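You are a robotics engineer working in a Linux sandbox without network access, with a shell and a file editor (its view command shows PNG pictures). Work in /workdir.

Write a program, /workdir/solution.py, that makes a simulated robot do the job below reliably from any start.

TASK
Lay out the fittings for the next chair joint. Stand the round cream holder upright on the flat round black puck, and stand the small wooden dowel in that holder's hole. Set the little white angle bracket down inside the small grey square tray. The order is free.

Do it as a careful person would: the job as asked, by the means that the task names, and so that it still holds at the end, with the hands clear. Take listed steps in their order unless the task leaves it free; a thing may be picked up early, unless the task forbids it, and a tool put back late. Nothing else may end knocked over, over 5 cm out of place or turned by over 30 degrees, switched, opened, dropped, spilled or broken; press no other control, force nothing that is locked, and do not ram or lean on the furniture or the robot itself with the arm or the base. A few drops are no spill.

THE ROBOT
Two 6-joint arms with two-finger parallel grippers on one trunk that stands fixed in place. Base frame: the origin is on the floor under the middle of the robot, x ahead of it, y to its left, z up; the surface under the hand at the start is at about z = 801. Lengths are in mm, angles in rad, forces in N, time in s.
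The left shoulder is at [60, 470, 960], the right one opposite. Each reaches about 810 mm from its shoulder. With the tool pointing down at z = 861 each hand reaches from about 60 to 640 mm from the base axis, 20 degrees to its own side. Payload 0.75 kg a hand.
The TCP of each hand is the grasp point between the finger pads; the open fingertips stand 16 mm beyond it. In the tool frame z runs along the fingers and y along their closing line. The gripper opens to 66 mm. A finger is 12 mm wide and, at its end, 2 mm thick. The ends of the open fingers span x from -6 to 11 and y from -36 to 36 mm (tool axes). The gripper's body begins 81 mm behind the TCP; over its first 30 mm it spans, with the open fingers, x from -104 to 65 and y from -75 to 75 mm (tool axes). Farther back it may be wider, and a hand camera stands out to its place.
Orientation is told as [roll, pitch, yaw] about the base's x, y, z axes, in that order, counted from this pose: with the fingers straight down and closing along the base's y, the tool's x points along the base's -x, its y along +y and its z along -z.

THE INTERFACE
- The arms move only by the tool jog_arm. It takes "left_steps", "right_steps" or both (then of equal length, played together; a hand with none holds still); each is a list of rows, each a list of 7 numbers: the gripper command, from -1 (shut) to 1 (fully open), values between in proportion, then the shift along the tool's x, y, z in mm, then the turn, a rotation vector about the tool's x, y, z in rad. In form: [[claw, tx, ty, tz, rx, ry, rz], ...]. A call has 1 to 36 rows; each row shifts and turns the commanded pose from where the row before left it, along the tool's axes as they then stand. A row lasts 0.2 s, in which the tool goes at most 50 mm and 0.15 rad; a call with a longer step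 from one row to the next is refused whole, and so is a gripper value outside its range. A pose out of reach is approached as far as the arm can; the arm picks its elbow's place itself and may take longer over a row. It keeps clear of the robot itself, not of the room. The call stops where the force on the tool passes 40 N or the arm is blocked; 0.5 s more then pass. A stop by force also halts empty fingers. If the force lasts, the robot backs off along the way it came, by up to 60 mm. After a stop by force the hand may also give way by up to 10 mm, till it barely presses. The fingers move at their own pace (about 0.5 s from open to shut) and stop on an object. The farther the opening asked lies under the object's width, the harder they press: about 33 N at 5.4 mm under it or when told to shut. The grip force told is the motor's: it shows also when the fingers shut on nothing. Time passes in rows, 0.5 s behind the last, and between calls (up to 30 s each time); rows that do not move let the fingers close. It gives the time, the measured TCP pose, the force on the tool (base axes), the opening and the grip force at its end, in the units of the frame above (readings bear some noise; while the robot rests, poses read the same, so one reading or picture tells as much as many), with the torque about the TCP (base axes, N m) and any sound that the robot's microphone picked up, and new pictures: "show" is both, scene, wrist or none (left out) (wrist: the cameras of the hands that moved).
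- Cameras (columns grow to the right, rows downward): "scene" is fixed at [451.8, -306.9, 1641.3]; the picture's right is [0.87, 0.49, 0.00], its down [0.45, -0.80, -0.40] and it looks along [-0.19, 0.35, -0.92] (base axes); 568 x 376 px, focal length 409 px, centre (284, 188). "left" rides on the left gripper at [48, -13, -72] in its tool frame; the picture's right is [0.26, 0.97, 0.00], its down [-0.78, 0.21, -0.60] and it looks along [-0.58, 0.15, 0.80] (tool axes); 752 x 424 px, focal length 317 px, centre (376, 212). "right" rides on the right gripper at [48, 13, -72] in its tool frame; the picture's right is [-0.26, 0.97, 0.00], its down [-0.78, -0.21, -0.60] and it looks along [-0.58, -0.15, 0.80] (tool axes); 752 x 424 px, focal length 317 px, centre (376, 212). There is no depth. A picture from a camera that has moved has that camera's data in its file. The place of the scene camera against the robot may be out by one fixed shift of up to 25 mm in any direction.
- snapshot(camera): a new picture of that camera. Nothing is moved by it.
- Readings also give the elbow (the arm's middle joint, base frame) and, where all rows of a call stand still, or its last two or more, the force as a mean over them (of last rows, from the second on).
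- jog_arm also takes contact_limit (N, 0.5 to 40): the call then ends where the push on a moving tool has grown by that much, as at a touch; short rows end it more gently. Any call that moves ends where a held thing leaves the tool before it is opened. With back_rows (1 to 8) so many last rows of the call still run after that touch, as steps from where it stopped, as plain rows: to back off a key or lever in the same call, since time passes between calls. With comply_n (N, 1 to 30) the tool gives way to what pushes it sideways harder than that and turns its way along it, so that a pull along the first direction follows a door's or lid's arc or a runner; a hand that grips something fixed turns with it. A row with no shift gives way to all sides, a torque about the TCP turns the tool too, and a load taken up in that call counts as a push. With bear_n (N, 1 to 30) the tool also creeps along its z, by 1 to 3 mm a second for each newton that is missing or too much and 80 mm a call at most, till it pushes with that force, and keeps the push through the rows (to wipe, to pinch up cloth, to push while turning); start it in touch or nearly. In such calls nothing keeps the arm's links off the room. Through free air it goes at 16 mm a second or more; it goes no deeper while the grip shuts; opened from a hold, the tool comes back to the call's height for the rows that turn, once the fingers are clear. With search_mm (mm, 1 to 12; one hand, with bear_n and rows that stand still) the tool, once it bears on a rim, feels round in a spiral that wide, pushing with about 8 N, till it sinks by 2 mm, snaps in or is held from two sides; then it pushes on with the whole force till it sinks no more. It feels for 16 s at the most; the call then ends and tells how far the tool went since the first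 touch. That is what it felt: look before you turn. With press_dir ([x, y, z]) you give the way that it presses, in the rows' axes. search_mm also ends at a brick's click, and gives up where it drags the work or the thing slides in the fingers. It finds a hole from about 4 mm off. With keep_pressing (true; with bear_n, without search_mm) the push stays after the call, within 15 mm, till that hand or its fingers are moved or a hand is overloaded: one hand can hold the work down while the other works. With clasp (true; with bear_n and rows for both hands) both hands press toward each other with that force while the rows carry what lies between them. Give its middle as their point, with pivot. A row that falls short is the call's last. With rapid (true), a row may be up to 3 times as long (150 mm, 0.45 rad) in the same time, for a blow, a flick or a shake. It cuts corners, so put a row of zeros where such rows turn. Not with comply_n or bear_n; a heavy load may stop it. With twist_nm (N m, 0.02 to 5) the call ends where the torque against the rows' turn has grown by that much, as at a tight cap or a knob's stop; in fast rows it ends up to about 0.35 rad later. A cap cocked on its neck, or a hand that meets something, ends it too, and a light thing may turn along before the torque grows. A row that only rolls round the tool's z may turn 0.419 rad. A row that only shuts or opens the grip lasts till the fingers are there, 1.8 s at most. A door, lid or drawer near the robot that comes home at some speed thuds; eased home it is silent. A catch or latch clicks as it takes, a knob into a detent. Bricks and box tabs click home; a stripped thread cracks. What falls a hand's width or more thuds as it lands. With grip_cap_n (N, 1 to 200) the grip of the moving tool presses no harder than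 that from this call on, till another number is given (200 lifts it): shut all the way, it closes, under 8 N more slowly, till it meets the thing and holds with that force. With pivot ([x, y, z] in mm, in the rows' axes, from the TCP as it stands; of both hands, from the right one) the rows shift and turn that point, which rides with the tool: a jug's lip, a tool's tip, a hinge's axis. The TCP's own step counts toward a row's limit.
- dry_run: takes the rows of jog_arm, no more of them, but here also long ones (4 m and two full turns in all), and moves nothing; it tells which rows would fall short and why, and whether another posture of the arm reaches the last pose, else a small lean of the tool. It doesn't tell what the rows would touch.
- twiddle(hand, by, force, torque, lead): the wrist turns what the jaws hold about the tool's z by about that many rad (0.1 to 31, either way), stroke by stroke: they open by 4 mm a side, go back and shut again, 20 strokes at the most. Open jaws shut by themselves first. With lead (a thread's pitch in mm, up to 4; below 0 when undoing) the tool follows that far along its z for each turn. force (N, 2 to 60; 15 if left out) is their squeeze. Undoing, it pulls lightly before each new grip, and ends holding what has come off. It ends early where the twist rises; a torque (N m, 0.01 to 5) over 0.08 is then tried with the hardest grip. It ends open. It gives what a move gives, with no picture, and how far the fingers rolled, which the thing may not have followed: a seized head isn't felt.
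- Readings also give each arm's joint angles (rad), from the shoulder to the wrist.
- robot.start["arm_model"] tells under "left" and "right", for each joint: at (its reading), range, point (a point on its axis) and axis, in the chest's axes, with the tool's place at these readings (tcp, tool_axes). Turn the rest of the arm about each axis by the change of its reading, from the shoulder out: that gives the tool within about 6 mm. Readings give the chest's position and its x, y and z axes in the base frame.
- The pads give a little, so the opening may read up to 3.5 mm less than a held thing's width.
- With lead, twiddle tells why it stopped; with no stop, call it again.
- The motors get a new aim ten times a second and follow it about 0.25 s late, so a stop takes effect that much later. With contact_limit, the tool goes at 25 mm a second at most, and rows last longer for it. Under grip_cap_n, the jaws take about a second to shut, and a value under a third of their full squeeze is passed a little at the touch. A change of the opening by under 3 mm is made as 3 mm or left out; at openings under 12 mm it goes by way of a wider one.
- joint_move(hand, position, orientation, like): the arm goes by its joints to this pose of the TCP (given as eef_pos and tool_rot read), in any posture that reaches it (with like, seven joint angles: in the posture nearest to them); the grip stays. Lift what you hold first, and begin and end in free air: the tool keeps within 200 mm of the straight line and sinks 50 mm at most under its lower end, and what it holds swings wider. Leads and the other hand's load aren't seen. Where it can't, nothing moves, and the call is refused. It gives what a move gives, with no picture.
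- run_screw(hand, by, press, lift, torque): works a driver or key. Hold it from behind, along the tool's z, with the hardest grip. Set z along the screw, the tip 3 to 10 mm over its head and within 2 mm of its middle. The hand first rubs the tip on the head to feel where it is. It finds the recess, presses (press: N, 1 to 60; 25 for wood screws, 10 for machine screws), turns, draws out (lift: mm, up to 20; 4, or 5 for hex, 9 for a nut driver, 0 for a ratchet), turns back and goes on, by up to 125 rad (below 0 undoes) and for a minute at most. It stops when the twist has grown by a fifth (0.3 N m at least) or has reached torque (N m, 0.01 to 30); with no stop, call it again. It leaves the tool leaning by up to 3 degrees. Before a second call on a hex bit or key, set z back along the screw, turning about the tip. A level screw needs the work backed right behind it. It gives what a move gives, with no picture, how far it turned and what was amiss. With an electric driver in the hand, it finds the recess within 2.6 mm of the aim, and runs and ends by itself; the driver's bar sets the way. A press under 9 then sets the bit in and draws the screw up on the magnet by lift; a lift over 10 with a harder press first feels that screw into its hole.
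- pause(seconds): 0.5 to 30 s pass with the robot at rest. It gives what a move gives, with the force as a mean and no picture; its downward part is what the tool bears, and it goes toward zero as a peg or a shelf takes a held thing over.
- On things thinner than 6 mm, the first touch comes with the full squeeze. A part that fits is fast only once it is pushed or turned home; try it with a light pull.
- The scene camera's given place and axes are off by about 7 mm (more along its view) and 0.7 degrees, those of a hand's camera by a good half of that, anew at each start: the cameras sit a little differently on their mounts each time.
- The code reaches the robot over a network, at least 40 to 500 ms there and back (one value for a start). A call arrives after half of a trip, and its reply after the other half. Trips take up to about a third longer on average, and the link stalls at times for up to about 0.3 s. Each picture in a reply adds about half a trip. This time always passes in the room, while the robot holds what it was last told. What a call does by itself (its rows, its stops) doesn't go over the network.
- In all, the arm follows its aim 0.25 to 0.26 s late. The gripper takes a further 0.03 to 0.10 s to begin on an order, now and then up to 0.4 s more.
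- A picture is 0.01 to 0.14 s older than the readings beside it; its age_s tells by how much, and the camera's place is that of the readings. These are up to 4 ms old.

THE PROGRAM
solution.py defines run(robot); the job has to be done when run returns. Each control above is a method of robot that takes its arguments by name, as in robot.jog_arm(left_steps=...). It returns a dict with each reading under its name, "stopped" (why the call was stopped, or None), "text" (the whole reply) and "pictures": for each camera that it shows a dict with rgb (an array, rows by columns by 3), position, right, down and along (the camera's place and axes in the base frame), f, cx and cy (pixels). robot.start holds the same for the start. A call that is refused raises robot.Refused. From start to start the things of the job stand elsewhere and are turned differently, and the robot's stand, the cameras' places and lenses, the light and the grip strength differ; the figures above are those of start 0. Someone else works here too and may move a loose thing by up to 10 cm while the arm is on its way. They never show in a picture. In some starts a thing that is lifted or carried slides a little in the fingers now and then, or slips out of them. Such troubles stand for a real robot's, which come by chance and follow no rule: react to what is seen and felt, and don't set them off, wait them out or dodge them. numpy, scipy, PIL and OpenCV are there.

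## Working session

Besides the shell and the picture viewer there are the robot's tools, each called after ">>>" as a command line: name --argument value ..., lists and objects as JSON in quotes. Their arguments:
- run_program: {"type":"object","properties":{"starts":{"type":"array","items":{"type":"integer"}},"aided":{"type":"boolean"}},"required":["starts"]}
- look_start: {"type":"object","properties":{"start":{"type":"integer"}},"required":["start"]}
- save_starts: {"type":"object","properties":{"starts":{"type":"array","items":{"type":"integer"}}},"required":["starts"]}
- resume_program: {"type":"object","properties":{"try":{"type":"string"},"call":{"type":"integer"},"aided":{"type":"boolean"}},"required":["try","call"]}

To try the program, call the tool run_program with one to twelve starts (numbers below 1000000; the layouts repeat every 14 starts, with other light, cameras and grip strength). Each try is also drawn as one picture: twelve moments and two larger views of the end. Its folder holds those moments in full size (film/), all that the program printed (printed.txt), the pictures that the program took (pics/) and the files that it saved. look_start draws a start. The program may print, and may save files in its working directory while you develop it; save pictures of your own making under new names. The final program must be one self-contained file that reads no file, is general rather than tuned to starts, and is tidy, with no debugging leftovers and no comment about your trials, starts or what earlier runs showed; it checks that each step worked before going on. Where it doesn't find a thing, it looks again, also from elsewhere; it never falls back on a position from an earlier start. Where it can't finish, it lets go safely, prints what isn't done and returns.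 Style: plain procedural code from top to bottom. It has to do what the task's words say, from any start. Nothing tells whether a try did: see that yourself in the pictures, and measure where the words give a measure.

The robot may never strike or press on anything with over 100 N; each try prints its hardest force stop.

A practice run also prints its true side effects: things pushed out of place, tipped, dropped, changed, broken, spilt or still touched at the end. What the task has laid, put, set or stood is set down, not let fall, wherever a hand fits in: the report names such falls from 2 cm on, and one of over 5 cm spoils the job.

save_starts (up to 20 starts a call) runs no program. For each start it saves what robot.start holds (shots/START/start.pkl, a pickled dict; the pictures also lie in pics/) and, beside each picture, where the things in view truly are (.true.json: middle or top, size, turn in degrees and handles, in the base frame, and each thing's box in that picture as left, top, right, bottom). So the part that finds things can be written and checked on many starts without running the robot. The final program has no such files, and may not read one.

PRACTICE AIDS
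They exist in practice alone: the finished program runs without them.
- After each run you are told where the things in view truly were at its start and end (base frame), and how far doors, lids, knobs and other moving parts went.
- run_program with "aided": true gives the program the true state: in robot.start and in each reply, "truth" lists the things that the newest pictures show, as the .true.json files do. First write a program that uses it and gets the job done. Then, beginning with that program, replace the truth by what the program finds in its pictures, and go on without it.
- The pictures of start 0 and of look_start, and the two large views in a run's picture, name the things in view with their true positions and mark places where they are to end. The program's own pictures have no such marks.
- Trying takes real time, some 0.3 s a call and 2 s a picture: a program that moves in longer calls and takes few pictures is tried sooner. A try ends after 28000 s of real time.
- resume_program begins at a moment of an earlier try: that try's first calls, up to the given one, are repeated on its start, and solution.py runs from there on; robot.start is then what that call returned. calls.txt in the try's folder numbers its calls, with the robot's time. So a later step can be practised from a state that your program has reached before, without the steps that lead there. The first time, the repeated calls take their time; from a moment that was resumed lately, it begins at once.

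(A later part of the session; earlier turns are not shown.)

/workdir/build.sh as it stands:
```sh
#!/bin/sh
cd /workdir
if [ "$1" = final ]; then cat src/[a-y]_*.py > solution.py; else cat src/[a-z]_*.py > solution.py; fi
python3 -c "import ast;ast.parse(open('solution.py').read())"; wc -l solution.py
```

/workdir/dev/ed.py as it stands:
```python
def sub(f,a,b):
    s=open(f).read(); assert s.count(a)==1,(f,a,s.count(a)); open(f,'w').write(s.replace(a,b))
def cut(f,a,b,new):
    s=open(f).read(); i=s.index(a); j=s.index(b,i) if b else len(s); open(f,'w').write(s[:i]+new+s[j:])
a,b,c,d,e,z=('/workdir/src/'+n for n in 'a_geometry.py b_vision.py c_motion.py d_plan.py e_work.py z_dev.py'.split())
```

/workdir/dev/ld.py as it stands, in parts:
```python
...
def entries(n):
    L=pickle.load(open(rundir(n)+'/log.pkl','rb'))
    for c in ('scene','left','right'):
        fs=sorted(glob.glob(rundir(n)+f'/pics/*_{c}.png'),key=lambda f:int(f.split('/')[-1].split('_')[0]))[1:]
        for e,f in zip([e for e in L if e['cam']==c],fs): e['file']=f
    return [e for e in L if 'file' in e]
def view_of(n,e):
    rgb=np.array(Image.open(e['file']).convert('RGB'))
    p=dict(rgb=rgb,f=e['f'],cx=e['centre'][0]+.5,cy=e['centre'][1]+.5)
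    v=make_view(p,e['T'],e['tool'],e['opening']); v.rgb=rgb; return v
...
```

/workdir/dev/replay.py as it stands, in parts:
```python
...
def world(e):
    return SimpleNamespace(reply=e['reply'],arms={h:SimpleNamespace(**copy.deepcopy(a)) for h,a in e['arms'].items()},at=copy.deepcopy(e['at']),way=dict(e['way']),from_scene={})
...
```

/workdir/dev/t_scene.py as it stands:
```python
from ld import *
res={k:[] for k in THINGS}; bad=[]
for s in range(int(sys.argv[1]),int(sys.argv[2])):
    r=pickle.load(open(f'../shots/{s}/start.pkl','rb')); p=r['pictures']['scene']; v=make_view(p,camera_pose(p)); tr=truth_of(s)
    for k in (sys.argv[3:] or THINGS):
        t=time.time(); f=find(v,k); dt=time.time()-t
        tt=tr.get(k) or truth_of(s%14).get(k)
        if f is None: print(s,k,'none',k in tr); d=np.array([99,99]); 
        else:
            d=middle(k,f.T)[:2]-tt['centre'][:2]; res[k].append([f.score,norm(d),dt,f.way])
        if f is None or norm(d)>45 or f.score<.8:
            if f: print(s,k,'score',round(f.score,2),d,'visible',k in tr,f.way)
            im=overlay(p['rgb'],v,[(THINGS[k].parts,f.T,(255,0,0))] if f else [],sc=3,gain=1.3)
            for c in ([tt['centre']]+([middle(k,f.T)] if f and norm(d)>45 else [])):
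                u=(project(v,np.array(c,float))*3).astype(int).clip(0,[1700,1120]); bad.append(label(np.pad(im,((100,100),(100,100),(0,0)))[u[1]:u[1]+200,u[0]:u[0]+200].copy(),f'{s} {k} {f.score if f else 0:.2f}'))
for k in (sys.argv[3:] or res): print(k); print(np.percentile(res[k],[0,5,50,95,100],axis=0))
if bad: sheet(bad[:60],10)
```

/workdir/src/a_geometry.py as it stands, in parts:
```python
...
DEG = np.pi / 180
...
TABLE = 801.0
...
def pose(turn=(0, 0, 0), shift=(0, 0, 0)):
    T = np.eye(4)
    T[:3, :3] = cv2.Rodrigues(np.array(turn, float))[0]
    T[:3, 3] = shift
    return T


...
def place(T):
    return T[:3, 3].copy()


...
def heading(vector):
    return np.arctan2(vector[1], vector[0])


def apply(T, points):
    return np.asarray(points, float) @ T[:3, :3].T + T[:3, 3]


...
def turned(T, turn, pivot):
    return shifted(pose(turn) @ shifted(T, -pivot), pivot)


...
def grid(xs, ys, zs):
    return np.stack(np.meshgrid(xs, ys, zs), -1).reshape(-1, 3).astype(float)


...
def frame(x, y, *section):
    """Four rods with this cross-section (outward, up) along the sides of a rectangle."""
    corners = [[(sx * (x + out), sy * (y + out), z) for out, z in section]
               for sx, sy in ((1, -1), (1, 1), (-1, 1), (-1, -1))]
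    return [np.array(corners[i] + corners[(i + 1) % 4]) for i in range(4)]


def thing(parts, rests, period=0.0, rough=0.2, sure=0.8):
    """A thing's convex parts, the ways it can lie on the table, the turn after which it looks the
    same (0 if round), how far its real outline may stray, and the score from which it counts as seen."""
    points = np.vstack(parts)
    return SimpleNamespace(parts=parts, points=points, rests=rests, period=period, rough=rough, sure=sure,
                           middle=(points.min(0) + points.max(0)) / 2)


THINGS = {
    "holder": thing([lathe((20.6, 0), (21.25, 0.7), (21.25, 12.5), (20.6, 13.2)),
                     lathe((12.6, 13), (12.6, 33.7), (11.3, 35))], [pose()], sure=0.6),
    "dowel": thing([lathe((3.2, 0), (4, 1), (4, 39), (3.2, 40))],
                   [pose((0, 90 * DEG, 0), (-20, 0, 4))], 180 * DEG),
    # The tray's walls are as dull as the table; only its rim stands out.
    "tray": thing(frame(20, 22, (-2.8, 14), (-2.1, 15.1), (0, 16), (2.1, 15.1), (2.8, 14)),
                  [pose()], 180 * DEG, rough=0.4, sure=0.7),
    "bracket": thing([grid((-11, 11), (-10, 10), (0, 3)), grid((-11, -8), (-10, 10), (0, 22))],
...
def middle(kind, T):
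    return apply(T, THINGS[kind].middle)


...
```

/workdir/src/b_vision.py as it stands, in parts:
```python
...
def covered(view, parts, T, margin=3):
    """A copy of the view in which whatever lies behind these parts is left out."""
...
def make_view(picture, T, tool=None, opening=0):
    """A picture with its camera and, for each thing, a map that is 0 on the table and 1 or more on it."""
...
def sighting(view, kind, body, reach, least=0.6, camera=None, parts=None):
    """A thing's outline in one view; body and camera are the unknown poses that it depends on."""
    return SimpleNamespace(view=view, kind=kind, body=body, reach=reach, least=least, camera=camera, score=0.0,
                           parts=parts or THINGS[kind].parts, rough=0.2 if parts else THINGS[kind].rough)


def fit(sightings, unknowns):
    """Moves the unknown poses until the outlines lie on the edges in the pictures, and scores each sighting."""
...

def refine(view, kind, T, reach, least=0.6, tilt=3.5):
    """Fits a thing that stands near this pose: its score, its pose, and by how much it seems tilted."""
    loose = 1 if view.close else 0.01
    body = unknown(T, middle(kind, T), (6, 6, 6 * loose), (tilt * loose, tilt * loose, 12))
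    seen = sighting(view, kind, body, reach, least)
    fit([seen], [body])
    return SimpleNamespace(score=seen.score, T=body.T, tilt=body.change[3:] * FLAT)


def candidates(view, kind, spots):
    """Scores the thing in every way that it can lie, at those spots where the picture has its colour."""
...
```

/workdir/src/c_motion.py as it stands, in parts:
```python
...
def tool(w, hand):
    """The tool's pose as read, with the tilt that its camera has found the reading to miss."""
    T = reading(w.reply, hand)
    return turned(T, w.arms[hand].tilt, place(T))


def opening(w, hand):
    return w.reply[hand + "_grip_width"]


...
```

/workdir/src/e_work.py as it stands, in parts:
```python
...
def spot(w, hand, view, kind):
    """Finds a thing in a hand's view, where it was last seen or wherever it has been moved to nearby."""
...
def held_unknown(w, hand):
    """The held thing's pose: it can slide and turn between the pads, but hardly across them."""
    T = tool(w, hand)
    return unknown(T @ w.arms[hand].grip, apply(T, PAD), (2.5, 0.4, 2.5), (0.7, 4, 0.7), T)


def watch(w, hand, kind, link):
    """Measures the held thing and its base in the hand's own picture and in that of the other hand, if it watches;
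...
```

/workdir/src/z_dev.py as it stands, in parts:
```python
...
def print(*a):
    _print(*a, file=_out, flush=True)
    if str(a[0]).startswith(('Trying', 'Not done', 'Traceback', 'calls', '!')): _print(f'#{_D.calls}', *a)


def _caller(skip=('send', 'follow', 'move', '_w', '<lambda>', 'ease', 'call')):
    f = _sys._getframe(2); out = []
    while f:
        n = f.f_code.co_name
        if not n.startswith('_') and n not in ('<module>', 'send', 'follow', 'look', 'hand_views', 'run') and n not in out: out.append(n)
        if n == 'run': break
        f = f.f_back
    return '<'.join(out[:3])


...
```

View /workdir/m.png

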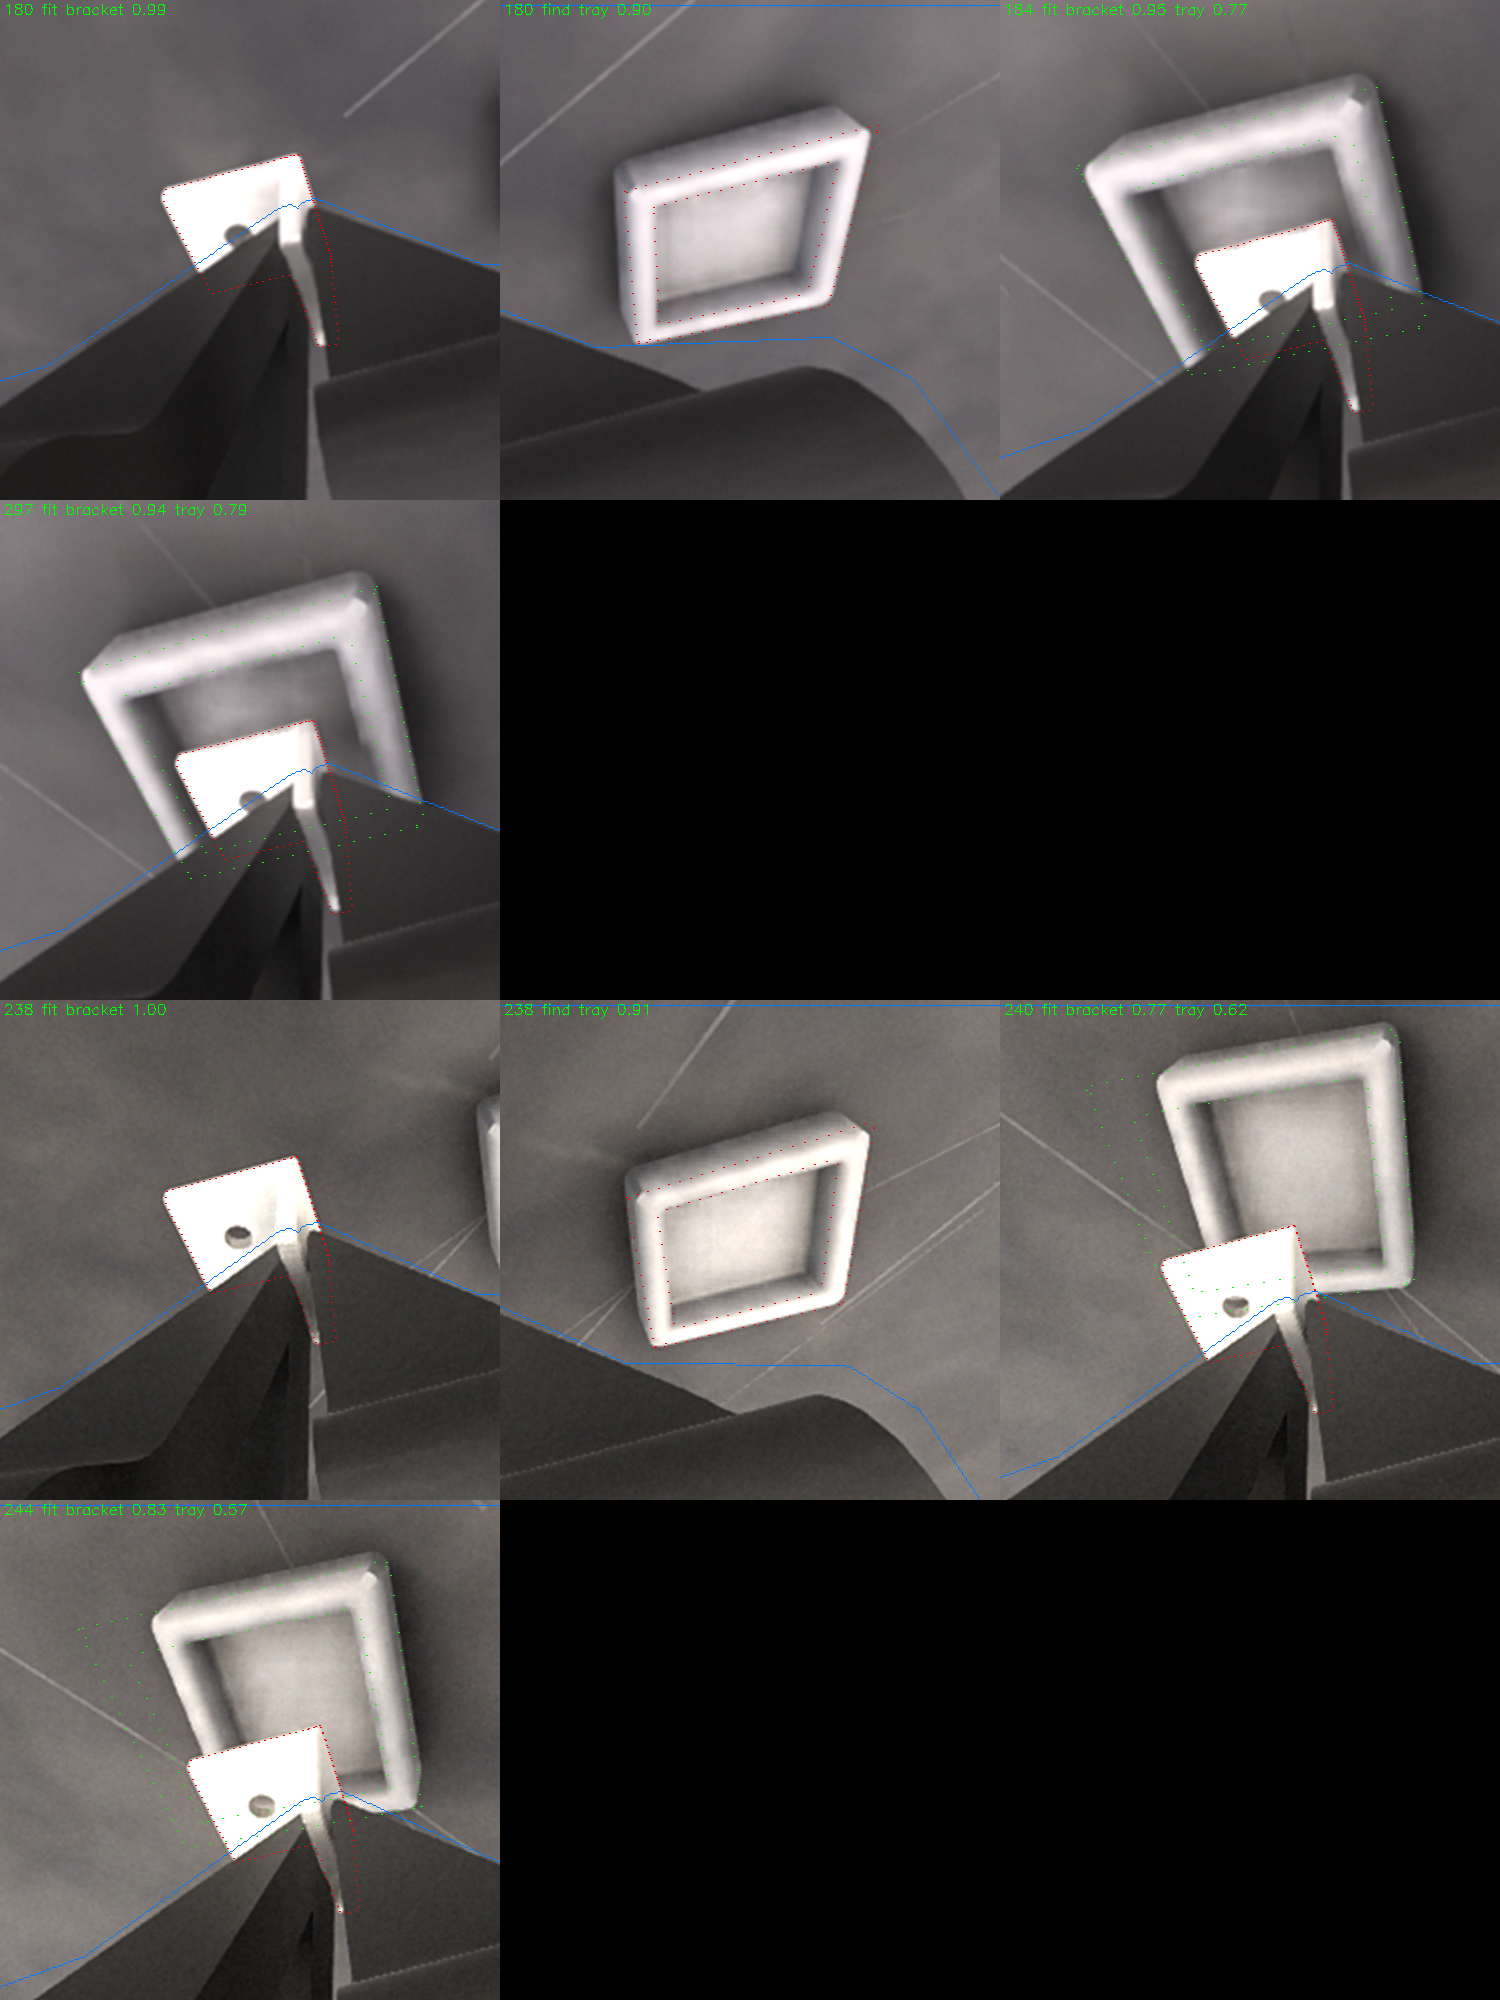

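```bash
cd /workdir/dev; cat > t_tray.py <<'E'
from ld import *
import ld
R={}
for run in sorted(r.split('/')[-1] for p in ('014','015','016') for r in glob.glob('/workdir/runs/'+p+'*')):
    for e in entries(run):
        if e['who'].startswith('come_beside') and e['cam']!='scene' and e['arms'][e['cam']]['holds']=='bracket' and 'tray' in e['truth']:
            v=view_of(run,e); h=e['cam']; w=SimpleNamespace(reply=e['reply'],arms={k:SimpleNamespace(**a) for k,a in e['arms'].items()})
            held=held_unknown(w,h); fit([sighting(v,'bracket',held,9,.4)],[held]); v=covered(v,THINGS['bracket'].parts,held.T)
            near=middle('tray',e['at']['tray']); tr=e['truth']
            spots=grid(np.arange(near[0]-50,near[0]+50,2),np.arange(near[1]-50,near[1]+50,2),TABLE+np.arange(-24,41,8))
            C=candidates(v,'tray',spots)[:10]; line=f"{run}:{e['call']:<4d}"
            for tilt in (3.5,1.0,0.3):
                F=[refine(v,'tray',T,3,tilt=tilt) for s,T,_ in C if s>.4]
                if not F: continue
                for f in F: f.dy=(heading(f.T[:,0])/DEG-tr['tray']['yaw']+45)%180-45; f.s=f.score-.2*norm(f.tilt)
                f=max(F,key=lambda f:f.s); o=[g.s for g in F if abs(g.dy-f.dy)>45]
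                L=turned(f.T,-f.tilt,place(e['tool'])); H=turned(held.T,-f.tilt,place(e['tool']))
                d=(apply(L,(0,0,8))-middle('bracket',H))-(np.array(tr['tray']['centre'])-tr['bracket']['centre'])
                line+=f" | {f.s:.2f} ({max(o,default=0):.2f}) dy {f.dy:4.0f} t {norm(f.tilt)/DEG:4.1f} d {d[0]:5.1f} {d[1]:5.1f} {d[2]:5.1f}"; R.setdefault(tilt,[]).append(d)
            print(line)
for k,v in R.items(): print(k,np.sqrt((np.array(v)**2).mean(0)))
E
python3 t_tray.py
```

```text
014_start1:297  | 0.92 (0.86) dy    1 t  2.6 d   1.0  -0.3   2.9 | 0.87 (0.77) dy    2 t  0.9 d   2.1  -2.0   4.6 | 0.86 (0.65) dy    2 t  0.2 d   2.6  -2.1   5.8
014_start2:205  | 0.88 (0.70) dy   -1 t  1.2 d  -1.3  -2.0   2.7 | 0.88 (0.70) dy   -1 t  0.8 d  -1.3  -1.7   2.5 | 0.91 (0.69) dy   -1 t  0.2 d  -1.3  -1.2   2.0
014_start3:318  | 0.89 (0.68) dy   -2 t  4.3 d   2.0  -7.5   6.7 | 0.89 (0.66) dy   -3 t  2.0 d   1.2  -5.7   3.5 | 0.88 (0.64) dy   -4 t  0.3 d   0.2  -4.7   1.0
014_start4:183  | 0.93 (0.66) dy   -0 t  0.5 d   0.4  -1.0   1.1 | 0.93 (0.68) dy   -0 t  0.3 d   0.2  -0.9   1.7 | 0.93 (0.69) dy   -0 t  0.1 d   0.1  -1.0   2.2
014_start5:214  | 0.92 (0.83) dy    3 t  3.4 d  -0.5   1.1   3.2 | 0.92 (0.79) dy    3 t  1.4 d  -0.3   0.6   7.0 | 0.91 (0.66) dy    3 t  0.2 d   0.1   0.1   9.0
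014_start6:196  | 0.91 (0.90) dy    5 t  3.2 d  -5.7   4.4   0.6 | 0.94 (0.81) dy    6 t  1.8 d  -5.7   3.4   0.2 | 0.94 (0.81) dy    6 t  0.2 d  -5.1   2.5   0.2
015_start10:210  | 0.95 (0.69) dy    3 t  2.1 d   2.9  -0.5   2.3 | 0.94 (0.70) dy    2 t  1.0 d   3.2  -0.6   4.1 | 0.93 (0.71) dy    2 t  0.1 d   3.1  -0.5   6.0
015_start11:197  | 0.92 (0.75) dy    4 t  2.9 d  -0.8   2.8   0.9 | 0.93 (0.75) dy    5 t  1.6 d  -0.1   1.9   1.4 | 0.93 (0.72) dy    6 t  0.2 d   0.6   0.6   2.6
015_start11:256  | 0.91 (0.73) dy    4 t  2.7 d  -0.7   2.4   3.4 | 0.92 (0.74) dy    5 t  1.4 d  -0.2   1.2   3.6 | 0.93 (0.74) dy    6 t  0.2 d   0.2  -0.1   4.8
015_start11:318  | 0.86 (0.67) dy    6 t  0.7 d   0.7  -0.7   5.4 | 0.87 (0.70) dy    6 t  0.4 d   0.8  -0.8   5.2 | 0.87 (0.70) dy    6 t  0.1 d   0.9  -1.1   5.6
015_start14:333  | 0.91 (0.69) dy    4 t  4.3 d   1.5  -1.3   5.1 | 0.92 (0.72) dy    4 t  1.6 d   1.5  -1.5   9.6 | 0.90 (0.71) dy    4 t  0.2 d   1.0  -1.3  12.5
015_start15:363  | 0.91 (0.85) dy    0 t  4.0 d  -2.4  -0.5   3.9 | 0.94 (0.69) dy    2 t  1.2 d   0.0  -1.9   1.8 | 0.94 (0.70) dy    2 t  0.2 d   0.8  -2.3   1.6
015_start16:451  | 0.88 (0.70) dy   -0 t  1.8 d  -1.7  -2.2   3.8 | 0.90 (0.71) dy   -1 t  0.8 d  -1.5  -1.2   2.9 | 0.90 (0.70) dy   -1 t  0.2 d  -1.8  -0.7   2.5
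015_start17:470  | 0.90 (0.90) dy   -2 t  4.0 d   2.9  -1.6   3.8 | 0.93 (0.84) dy   -2 t  2.2 d   2.0  -0.8   5.2 | 0.93 (0.63) dy   -3 t  0.3 d   0.6  -0.5   7.3
015_start18:193  | 0.91 (0.65) dy   -1 t  0.3 d   0.0  -1.7   2.8 | 0.91 (0.68) dy   -1 t  0.2 d  -0.1  -1.7   3.0 | 0.93 (0.67) dy   -1 t  0.0 d  -0.1  -1.6   3.1
015_start18:196  | 0.93 (0.69) dy   -1 t  0.3 d   0.8  -0.0   2.3 | 0.93 (0.68) dy   -1 t  0.2 d   0.8  -0.1   2.2 | 0.93 (0.68) dy   -1 t  0.1 d   0.9  -0.2   2.2
015_start18:262  | 0.91 (0.68) dy   -1 t  0.5 d   1.0  -0.4   2.7 | 0.92 (0.68) dy   -1 t  0.4 d   1.1  -0.4   2.4 | 0.92 (0.69) dy   -1 t  0.1 d   1.4  -0.5   2.1
015_start18:265  | 0.94 (0.66) dy   -1 t  0.8 d   0.8   0.5   2.7 | 0.94 (0.63) dy   -1 t  0.3 d   0.9   0.5   1.8 | 0.94 (0.63) dy   -1 t  0.1 d   1.1   0.4   1.3
015_start18:333  | 0.90 (0.68) dy   -1 t  0.3 d   0.9  -0.7   1.7 | 0.90 (0.69) dy   -1 t  0.2 d   0.9  -0.8   1.8 | 0.92 (0.69) dy   -1 t  0.1 d   1.0  -0.8   1.8
015_start18:336  | 0.91 (0.85) dy   -1 t  0.6 d   0.8   0.7   2.5 | 0.92 (0.69) dy   -1 t  0.3 d   0.9   0.7   2.0 | 0.92 (0.69) dy   -1 t  0.0 d   1.0   0.7   1.5
015_start7:222  | 0.94 (0.89) dy    0 t  1.0 d  -1.8   0.3   3.6 | 0.95 (0.90) dy    0 t  0.2 d  -1.7   0.2   4.9 | 0.95 (0.90) dy    0 t  0.0 d  -1.7   0.3   5.2
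015_start7:443  | 0.94 (0.90) dy   -0 t  1.0 d  -1.2   0.3   3.1 | 0.94 (0.90) dy   -0 t  0.4 d  -1.2   0.5   4.6 | 0.94 (0.90) dy   -0 t  0.0 d  -1.1   0.6   5.3
015_start8:208  | 0.87 (0.86) dy   -2 t  1.2 d   0.2  -4.0   2.2 | 0.87 (0.73) dy   -2 t  0.9 d   0.2  -3.7   2.2 | 0.88 (0.74) dy   -2 t  0.2 d   0.1  -3.1   2.4
015_start9:187  | 0.92 (0.75) dy    5 t  1.6 d  -1.1   3.3   3.2 | 0.92 (0.75) dy    5 t  1.0 d  -0.6   2.9   3.4 | 0.91 (0.75) dy    5 t  0.2 d  -0.3   2.3   4.2
016_start12:466  | 0.88 (0.85) dy    4 t  2.4 d   0.4  -0.5   6.0 | 0.88 (0.74) dy    4 t  1.0 d   0.5   0.0   7.9 | 0.87 (0.70) dy    4 t  0.1 d   0.5   0.4   9.1
016_start13:243  | 0.91 (0.71) dy    1 t  2.3 d  -2.9   0.3   4.1 | 0.92 (0.72) dy    1 t  1.6 d  -2.9   1.0   4.7 | 0.86 (0.72) dy    0 t  0.2 d  -3.4   2.2   5.2
016_start19:195  | 0.91 (0.89) dy    3 t  2.3 d   0.1  -0.6   6.7 | 0.86 (0.75) dy    3 t  1.3 d   0.6  -0.7   8.2 | 0.87 (0.61) dy    3 t  0.2 d   0.8  -1.1  10.5
016_start20:208  | 0.94 (0.91) dy    5 t  3.0 d  -6.2   3.6   1.2 | 0.94 (0.89) dy    6 t  1.7 d  -6.1   2.6   2.6 | 0.95 (0.68) dy    6 t  0.3 d  -5.6   1.6   1.8
016_start21:238  | 0.91 (0.87) dy   94 t  9.8 d  -5.5  -3.7  15.8 | 0.87 (0.72) dy    0 t  0.6 d  -1.0   0.4   4.9 | 0.87 (0.71) dy    0 t  0.1 d  -0.8   0.2   5.6
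016_start21:316  | 0.93 (0.73) dy    0 t  1.7 d  -1.6   1.4   3.4 | 0.92 (0.73) dy    0 t  1.1 d  -1.4   1.5   4.8 | 0.91 (0.72) dy    0 t  0.2 d  -1.9   1.8   7.1
016_start22:180  | 0.90 (0.89) dy   91 t 11.1 d  -3.0 -10.6   9.7 | 0.90 (0.75) dy   -2 t  0.5 d  -0.1  -3.4   2.6 | 0.91 (0.74) dy   -2 t  0.1 d  -0.1  -3.0   2.7
016_start22:474  | 0.89 (0.73) dy   -2 t  0.9 d   0.2  -4.3   1.5 | 0.89 (0.73) dy   -3 t  0.6 d   0.3  -4.0   2.2 | 0.91 (0.73) dy   -3 t  0.1 d   0.2  -3.5   2.6
3.5 [2.3  3.04 4.75]
1.0 [1.91 2.02 4.29]
0.3 [1.84 1.75 5.19]
```

```bash
cd /workdir/dev; python3 - <<'E'
from ed import *
sub(a,'''def thing(parts, rests, period=0.0, rough=0.2, sure=0.8):
    """A thing's convex parts, the ways it can lie on the table, the turn after which it looks the
    same (0 if round), how far its real outline may stray, and the score from which it counts as seen."""''','''def thing(parts, rests, period=0.0, rough=0.2, sure=0.8, tilt=3.5):
    """A thing's convex parts, the ways it can lie on the table, the turn after which it looks the same (0 if round),
    how far its real outline may stray, the score from which it counts as seen, and how far a fit may tilt it."""''')
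sub(a,'sure=sure,\n                           middle','sure=sure,\n                           tilt=tilt, middle')
sub(a,'[pose()], 180 * DEG, rough=0.4, sure=0.7),','[pose()], 180 * DEG, rough=0.4, sure=0.7, tilt=0.6),')
sub(b,'def refine(view, kind, T, reach, least=0.6, tilt=3.5):','def refine(view, kind, T, reach, least=0.6, tilt=np.inf):')
sub(b,'''    loose = 1 if view.close else 0.01
''','''    loose, tilt = 1 if view.close else 0.01, min(tilt, THINGS[kind].tilt)
''')
E
cat > rb.py <<'E'
from replay import *
def rb(run):
    out=[]; w=None
    for e in entries(run):
        h=e['cam']
        if h=='scene' or e['arms'][h]['holds']!='bracket': continue
        v=view_of(run,e)
        if e['who'].startswith('come_beside'):
            w=world(e); held=held_unknown(w,h); fit([sighting(v,'bracket',held,9,.4)],[held]); w.arms[h].grip=inv(tool(w,h))@held.T
            if not spot(w,h,covered(v,THINGS['bracket'].parts,held.T),'tray'): w=None
        elif w:
            w.reply=e['reply']; v=make_view(dict(rgb=v.rgb,f=v.f,cx=v.centre[0]+.5,cy=v.centre[1]+.5),tool(w,h)@w.arms[h].mount,tool(w,h),opening(w,h)); ld.hand_views=lambda *a:[v]
            try: _,ok=watch(w,h,'bracket',pose())
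            except Trouble as t: print(run,e['call'],t); continue
            tr=e['truth']; H=tool(w,h)@w.arms[h].grip
            if 'tray' in tr and 'bracket' in tr:
                d=(apply(w.at['tray'],(0,0,8))-middle('bracket',H))-(np.array(tr['tray']['centre'])-tr['bracket']['centre'])
                out.append([*d,(heading(w.at['tray'][:,0])/DEG-tr['tray']['yaw']+45)%180-45,norm(w.arms[h].tilt)/DEG,*SC])
    return np.array(out)
if len(sys.argv)>1:
    g=float(sys.argv[1]); THINGS['tray']=thing(frame(20+g, 22+g, (-2.8, 14), (-2.1, 15.1), (0, 16), (2.1, 15.1), (2.8, 14)),[pose()],180*DEG,rough=.4,sure=.7,tilt=.6)
A=[]
for run in sorted(r.split('/')[-1] for p in ('014','015','016') for r in glob.glob('/workdir/runs/'+p+'*')):
    o=rb(run)
    if len(o): print(run,len(o),o[0],o[-1]); A.append(o[:4].mean(0))
A=np.array(A); print(A.mean(0),A.std(0))
E
python3 rb.py 0 > /tmp/r0 & python3 rb.py 0.4 | tail -1; wait; cat /tmp/r0
```

```text
[ 0.08 -0.36  1.69  0.89  1.02  0.91  0.87] [1.04 0.9  1.07 2.58 0.35 0.05 0.04]
014_start1 1 [ 1.83 -1.24  1.61  0.83  1.14  0.94  0.89] [ 1.83 -1.24  1.61  0.83  1.14  0.94  0.89]
014_start2 1 [-1.33 -1.03  2.91 -0.87  0.4   0.85  0.86] [-1.33 -1.03  2.91 -0.87  0.4   0.85  0.86]
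014_start3 1 [ 0.61 -0.66  2.86 -2.48  1.45  0.93  0.86] [ 0.61 -0.66  2.86 -2.48  1.45  0.93  0.86]
014_start4 2 [-3.14  1.29  3.38 -2.03  0.83  0.9   0.88] [-1.86  0.18  2.81 -2.22  1.24  0.88  0.78]
014_start5 2 [ 0.24 -2.49  4.53  3.08  0.88  0.9   0.92] [-0.11 -1.75  4.62  2.96  1.05  0.88  0.94]
014_start6 2 [-1.95  0.65  5.13  3.91  1.01  0.96  0.79] [-2.31 -0.51  4.2   4.11  1.21  0.96  0.83]
015_start10 1 [-0.09 -1.29  1.35  3.23  0.58  1.    0.96] [-0.09 -1.29  1.35  3.23  0.58  1.    0.96]
015_start11 4 [ 1.56 -2.93  1.81  4.41  1.11  0.89  0.86] [ 0.26 -2.72  3.38  4.05  1.23  0.84  0.75]
015_start14 1 [-1.72 -0.86  4.61  4.15  1.54  0.92  0.81] [-1.72 -0.86  4.61  4.15  1.54  0.92  0.81]
015_start15 2 [ 1.66 -2.72  2.78  0.04  0.73  0.82  0.89] [ 1.68 -1.97  3.23  0.44  1.    0.86  0.9 ]
015_start16 3 [-1.24 -2.55  3.19 -0.85  0.47  0.81  0.83] [-0.66 -1.81  2.   -0.65  0.58  0.82  0.85]
015_start17 2 [-2.58  2.28  3.96 -3.03  1.48  0.88  0.86] [-2.16  0.67  3.64 -2.66  1.83  0.79  0.82]
015_start18 4 [-2.71  0.68  4.3  -1.83  0.51  0.95  0.86] [-2.17  0.39  4.34 -1.84  1.26  0.92  0.82]
015_start7 17 [-1.41  1.5   2.59 -0.21  0.45  0.87  0.88] [-0.58  1.12  3.28 -0.66  0.37  0.88  0.86]
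015_start8 1 [-1.69  1.47  3.77 -2.56  0.59  0.92  0.83] [-1.69  1.47  3.77 -2.56  0.59  0.92  0.83]
015_start9 2 [ 0.74 -1.41  3.88  4.56  0.98  0.95  0.92] [-0.11 -2.13  3.2   4.28  1.19  0.86  0.8 ]
016_start12 2 [ 0.58 -1.76  4.79  2.92  0.71  0.91  0.87] [-0.08 -1.65  4.61  2.96  0.9   0.93  0.9 ]
016_start13 2 [-1.62  1.23  2.46 -0.15  0.83  0.98  0.83] [-1.28  1.22  2.23  0.73  0.91  0.98  0.9 ]
016_start19 2 [ 0.22 -2.38  4.53  3.03  1.4   0.96  0.89] [-0.81 -1.5   5.01  3.11  1.8   0.96  0.93]
016_start20 2 [-1.74  0.41  3.83  4.38  1.18  0.98  0.88] [-0.97  0.12  3.42  4.18  1.31  0.98  0.83]
016_start21 5 [ 2.12 -0.45  5.21 -0.48  0.63  0.77  0.91] [-0.5   1.47  3.77 -0.5   0.6   0.92  0.8 ]
016_start22 21 [ 1.85 -0.52  5.64 -2.2   0.57  0.93  0.88] [-1.41  0.64  2.76 -2.92  0.57  0.95  0.81]
[-0.42 -0.58  3.52  0.87  1.    0.91  0.87] [1.63 1.35 1.14 2.6  0.35 0.05 0.04]
```

```bash
cd /workdir/dev; python3 - <<'E'
from ed import *
sub(a,'frame(20, 22,','frame(20.6, 22.6,')
E
python3 t_scene.py 0 30 tray | tail -12; cd ..; for s in 13 21; do echo == $s;  grep -B8 -A32 "^Trying again: stopped in row [0-9]* (left hand): the held" runs/016_start$s/dev.txt | cut -c1-200 | grep -v "^chest\|^stopped\|joints allow"; done
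```

```text
23 tray none True
26 tray none True
tray
[[ 0.83  7.93  0.22  0.  ]
 [ 0.83 10.19  0.22  0.  ]
 [ 0.92 21.11  0.34  0.  ]
 [ 0.96 32.84  0.49  0.  ]
 [ 0.98 35.2   0.86  0.  ]]
== 13
> come_beside left holder
   #121 t=211 l  4 p [481.1 -22.7 876. ] F [ -0.4   0.7 -10. ] w 24.4  move<travel<come_beside
! hest position: [0.0, -0.1, 960.0] chest axes: [[1.0, 0.0, 0.0], [0.0, 1.0, 0.0], [0.0, 0.0, 1.0]] stopped in row 9 (left hand): the held thing left the tool; the commanded pose is now the measured o
   #122 t=214 l 23 p [518.6  51.8 874.8] F [-7.   6.8 -0.9] w 0.0 stopped in row 9 (left hand): the held thing left the tool; the commanded pose is now the measured one travel<come_beside<put ight_elb
Trying again: stopped in row 9 (left hand): the held thing left the tool; the commanded pose is now the measured one.
   #123 t=216 l  5 p [518.8  52.  909.4] F [-1.4  2.6 -9.6] w 0.0  move<let_go
   #124 t=217 l  1 p [519.   51.9 911.5] F [-2.4  3.3 -8.6] w 66.0  <genexpr><set_opening<let_go
> next_job
   #125 t=224 l 30 p [  49.1  254.4 1020.5] F [  1.1 -12.    2.8] w 66.0  travel<park<park_both
   #126 t=225 l  2 p [  50.   252.5 1019.4] F [-0.2  9.7 -7.9] w 66.0  move<travel<park
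  find #127 scene holder 0.2s 0.99 way 0 [503.3  18.6 818.5] tilt [ 0. -0. -0.] true [506.  18. 819.] err [-2.7  0.6 -0.5] survey<next_job
  find #127 scene dowel 0.5s NONE survey<next_job
  find #127 scene tray 0.4s 0.94 way 0 [358.7 -21.4 816. ] tilt [ 0.  0. -0.] true [360. -23. 809.] err [-1.3  1.6  7. ] survey<next_job
  find #127 scene bracket 0.3s 0.99 way 0 [411.7 -84.2 812. ] tilt [ 0. -0. -0.] true [414. -86. 812.] err [-2.3  1.8  0. ] survey<next_job
  find #127 scene puck 0.5s 0.90 way 0 [535.   82.4 808. ] tilt [0. 0. 0.] true [538.  83. 808.] err [-3.  -0.6  0. ] survey<next_job
> inspect holder
   #128 t=233 l 27 p [421.8  18.  907.6] F [-9.6 17.   0.1] w 66.0  travel<inspect<next_job
   #129 t=235 l  5 p [422.   19.8 880.7] F [-1.5  3.3  4.4] w 66.0  move<travel<inspect
   #130 t=236 l  2 p [420.4  22.5 879.1] F [  9.1 -14.5  -0.1] w 66.0  move<travel<inspect
   #131 t=237 l  2 p [417.2  20.6 876.9] F [  7.3 -13.6  -2.8] w 66.0  move<travel<inspect
  find #132 left holder 0.1s 0.80 way 0 [497.9   8.9 823.6] tilt [-0.9 -1.8 -0. ] true [506.  18. 819.] err [-8.1 -9.1  4.6] spot<inspect<next_job
> dowel_in_holder
< dowel_in_holder = True
> holder_on_puck
< holder_on_puck = False
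< next_job = holder
> inspect puck
   #133 t=240 l  5 p [415.5  19.5 897.6] F [-0.9  2.6 -9.3] w 66.0  move<travel<inspect
   #134 t=244 l 15 p [480.  102.5 896.7] F [ 15.2 -17.1  -1.5] w 66.0  travel<inspect
   #135 t=245 l  2 p [479.5 100.9 897. ] F [ 15.  -12.6  -2. ] w 66.0  move<travel<inspect
  find #136 left puck 0.2s 0.95 way 0 [541.1  77.  808.2] tilt [-0.2  1.   0. ] true [538.  83. 808.] err [ 3.1 -6.   0.2] spot<inspect
> pick holder
   #137 t=248 l  2 p [478.3  99.7 899.7] F [-0.5  3.1 -9.2] w 66.0  move<travel<approach
   #138 t=251 l 11 p [419.8  31.7 901.9] F [ 10.2 -17.4  -2.5] w 66.0  travel<approach<pick
   #139 t=252 l  3 p [421.3  33.5 893.9] F [ 2.1 -4.4  7.3] w 66.0  move<travel<approach
  find #140 left holder 0.1s 0.84 way 0 [497.6  10.1 825.2] tilt [-1.  -2.3 -0. ] true [506.  18. 819.] err [-8.4 -7.9  6.2] spot<approach<pick
   #141 t=256 l  9 p [447.9  25.5 870.2] F [-12.1  14.9   3.7] w 66.0  move<pick
== 21
> come_beside left holder
   #125 t=228 l  4 p [431.3 110.9 874. ] F [ 0.   0.  -8.6] w 25.7  move<travel<come_beside
! est position: [0.2, -0.2, 960.2] chest axes: [[1.0, 0.0, 0.0], [0.0, 1.0, 0.0], [0.0, 0.0, 1.0]] stopped in row 17 (left hand): the held thing left the tool; the commanded pose is now the measured o
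   #126 t=233 l 36 p [468.5 125.2 876.3] F [-6.4  7.3 -1.6] w 0.0 stopped in row 17 (left hand): the held thing left the tool; the commanded pose is now the measured one travel<come_beside<put ght_elb
Trying again: stopped in row 17 (left hand): the held thing left the tool; the commanded pose is now the measured one.
   #127 t=235 l  5 p [467.4 124.5 907.4] F [-0.1 -0.5 -9.3] w 0.0  move<let_go
   #128 t=236 l  1 p [467.5 124.4 908.4] F [ 3.8 -3.2 -7.2] w 66.0  <genexpr><set_opening<let_go
> next_job
   #129 t=242 l 27 p [  48.4  253.1 1017.5] F [  0.3 -12.3   4.2] w 66.0  travel<park<park_both
   #130 t=244 l  2 p [  48.8  251.5 1016.9] F [-1.6 10.2 -7.1] w 66.0  move<travel<park
  find #131 scene holder 0.1s 0.98 way 0 [462.2 121.4 818.5] tilt [-0.  0. -0.] true [467. 133. 819.] err [ -4.8 -11.6  -0.5] survey<next_job
  find #131 scene dowel 0.2s NONE survey<next_job
  find #131 scene tray 0.2s 0.91 way 0 [ 411.2 -146.1  816. ] tilt [-0. -0. -0.] true [ 417. -141.  809.] err [-5.8 -5.1  7. ] survey<next_job
  find #131 scene bracket 1.1s 0.95 way 0 [ 352.4 -190.   812. ] tilt [ 0.  0. -0.] true [ 357. -186.  812.] err [-4.6 -4.  -0. ] survey<next_job
  find #131 scene puck 0.5s 0.90 way 0 [512.3  12.2 808. ] tilt [ 0. -0. -0.] true [519.  22. 808.] err [-6.7 -9.8 -0. ] survey<next_job
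> inspect holder
   #132 t=252 l 24 p [385.3  90.2 908.8] F [-8.9 13.8  2.1] w 66.0  travel<inspect<next_job
   #133 t=254 l  5 p [384.   92.4 882.8] F [ 0.6 -2.9  5.4] w 66.0  move<travel<inspect
  find #134 left holder 0.1s 0.80 way 0 [460.4 119.1 823.7] tilt [-0.9 -3.4  0. ] true [467. 133. 819.] err [ -6.6 -13.9   4.7] spot<inspect<next_job
> dowel_in_holder
< dowel_in_holder = True
> holder_on_puck
< holder_on_puck = False
< next_job = holder
> inspect puck
   #135 t=257 l  4 p [382.9  93.7 897.3] F [ 0.4 -0.2 -9. ] w 66.0  move<travel<inspect
   #136 t=262 l 25 p [471.   52.7 902.9] F [-13.2  12.8  -0.1] w 66.0  travel<inspect
   #137 t=264 l  2 p [471.7  53.5 898.7] F [-6.7  6.9  0.8] w 66.0  move<travel<inspect
  find #138 left puck 0.2s 0.93 way 0 [523.7  13.5 808. ] tilt [-0.7 -1.  -0. ] true [519.  22. 808.] err [ 4.7 -8.5 -0. ] spot<inspect
> pick holder
   #139 t=267 l  2 p [471.4  53.8 902. ] F [ 11.7 -11.9  -1.7] w 66.0  move<travel<approach
   #140 t=272 l 23 p [383.4  95.5 901.7] F [  9.8 -15.3  -4.4] w 66.0  travel<approach<pick
   #141 t=274 l  3 p [383.3  95.5 890.4] F [ 0.9 -1.2  5.3] w 66.0  move<travel<approach
  find #142 left holder 0.0s 0.84 way 0 [458.9 119.2 826.4] tilt [-1.3 -2.9  0. ] true [467. 133. 819.] err [ -8.1 -13.8   7.4] spot<approach<pick
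   #143 t=278 l  8 p [410.6 105.5 871.3] F [-0.4 -3.   4.9] w 66.0  move<pick
   #144 t=279 l  1 p [410.6 106.  870.6] F [ 0.2 -0.9  6.1] w 66.0  <genexpr><set_opening<pick
  fit #145 holder 0.86 | [ 2.7  1.  -1.4][-0.1 -0.4  0.2] refine<pick
```

```bash
cd /workdir; sed -i "s/not n.startswith('_') and n not in ('<module>',/not n.startswith('_') and n not in ('<module>', '<genexpr>',/" src/z_dev.py; ./build.sh
```

```text
1339 solution.py
```

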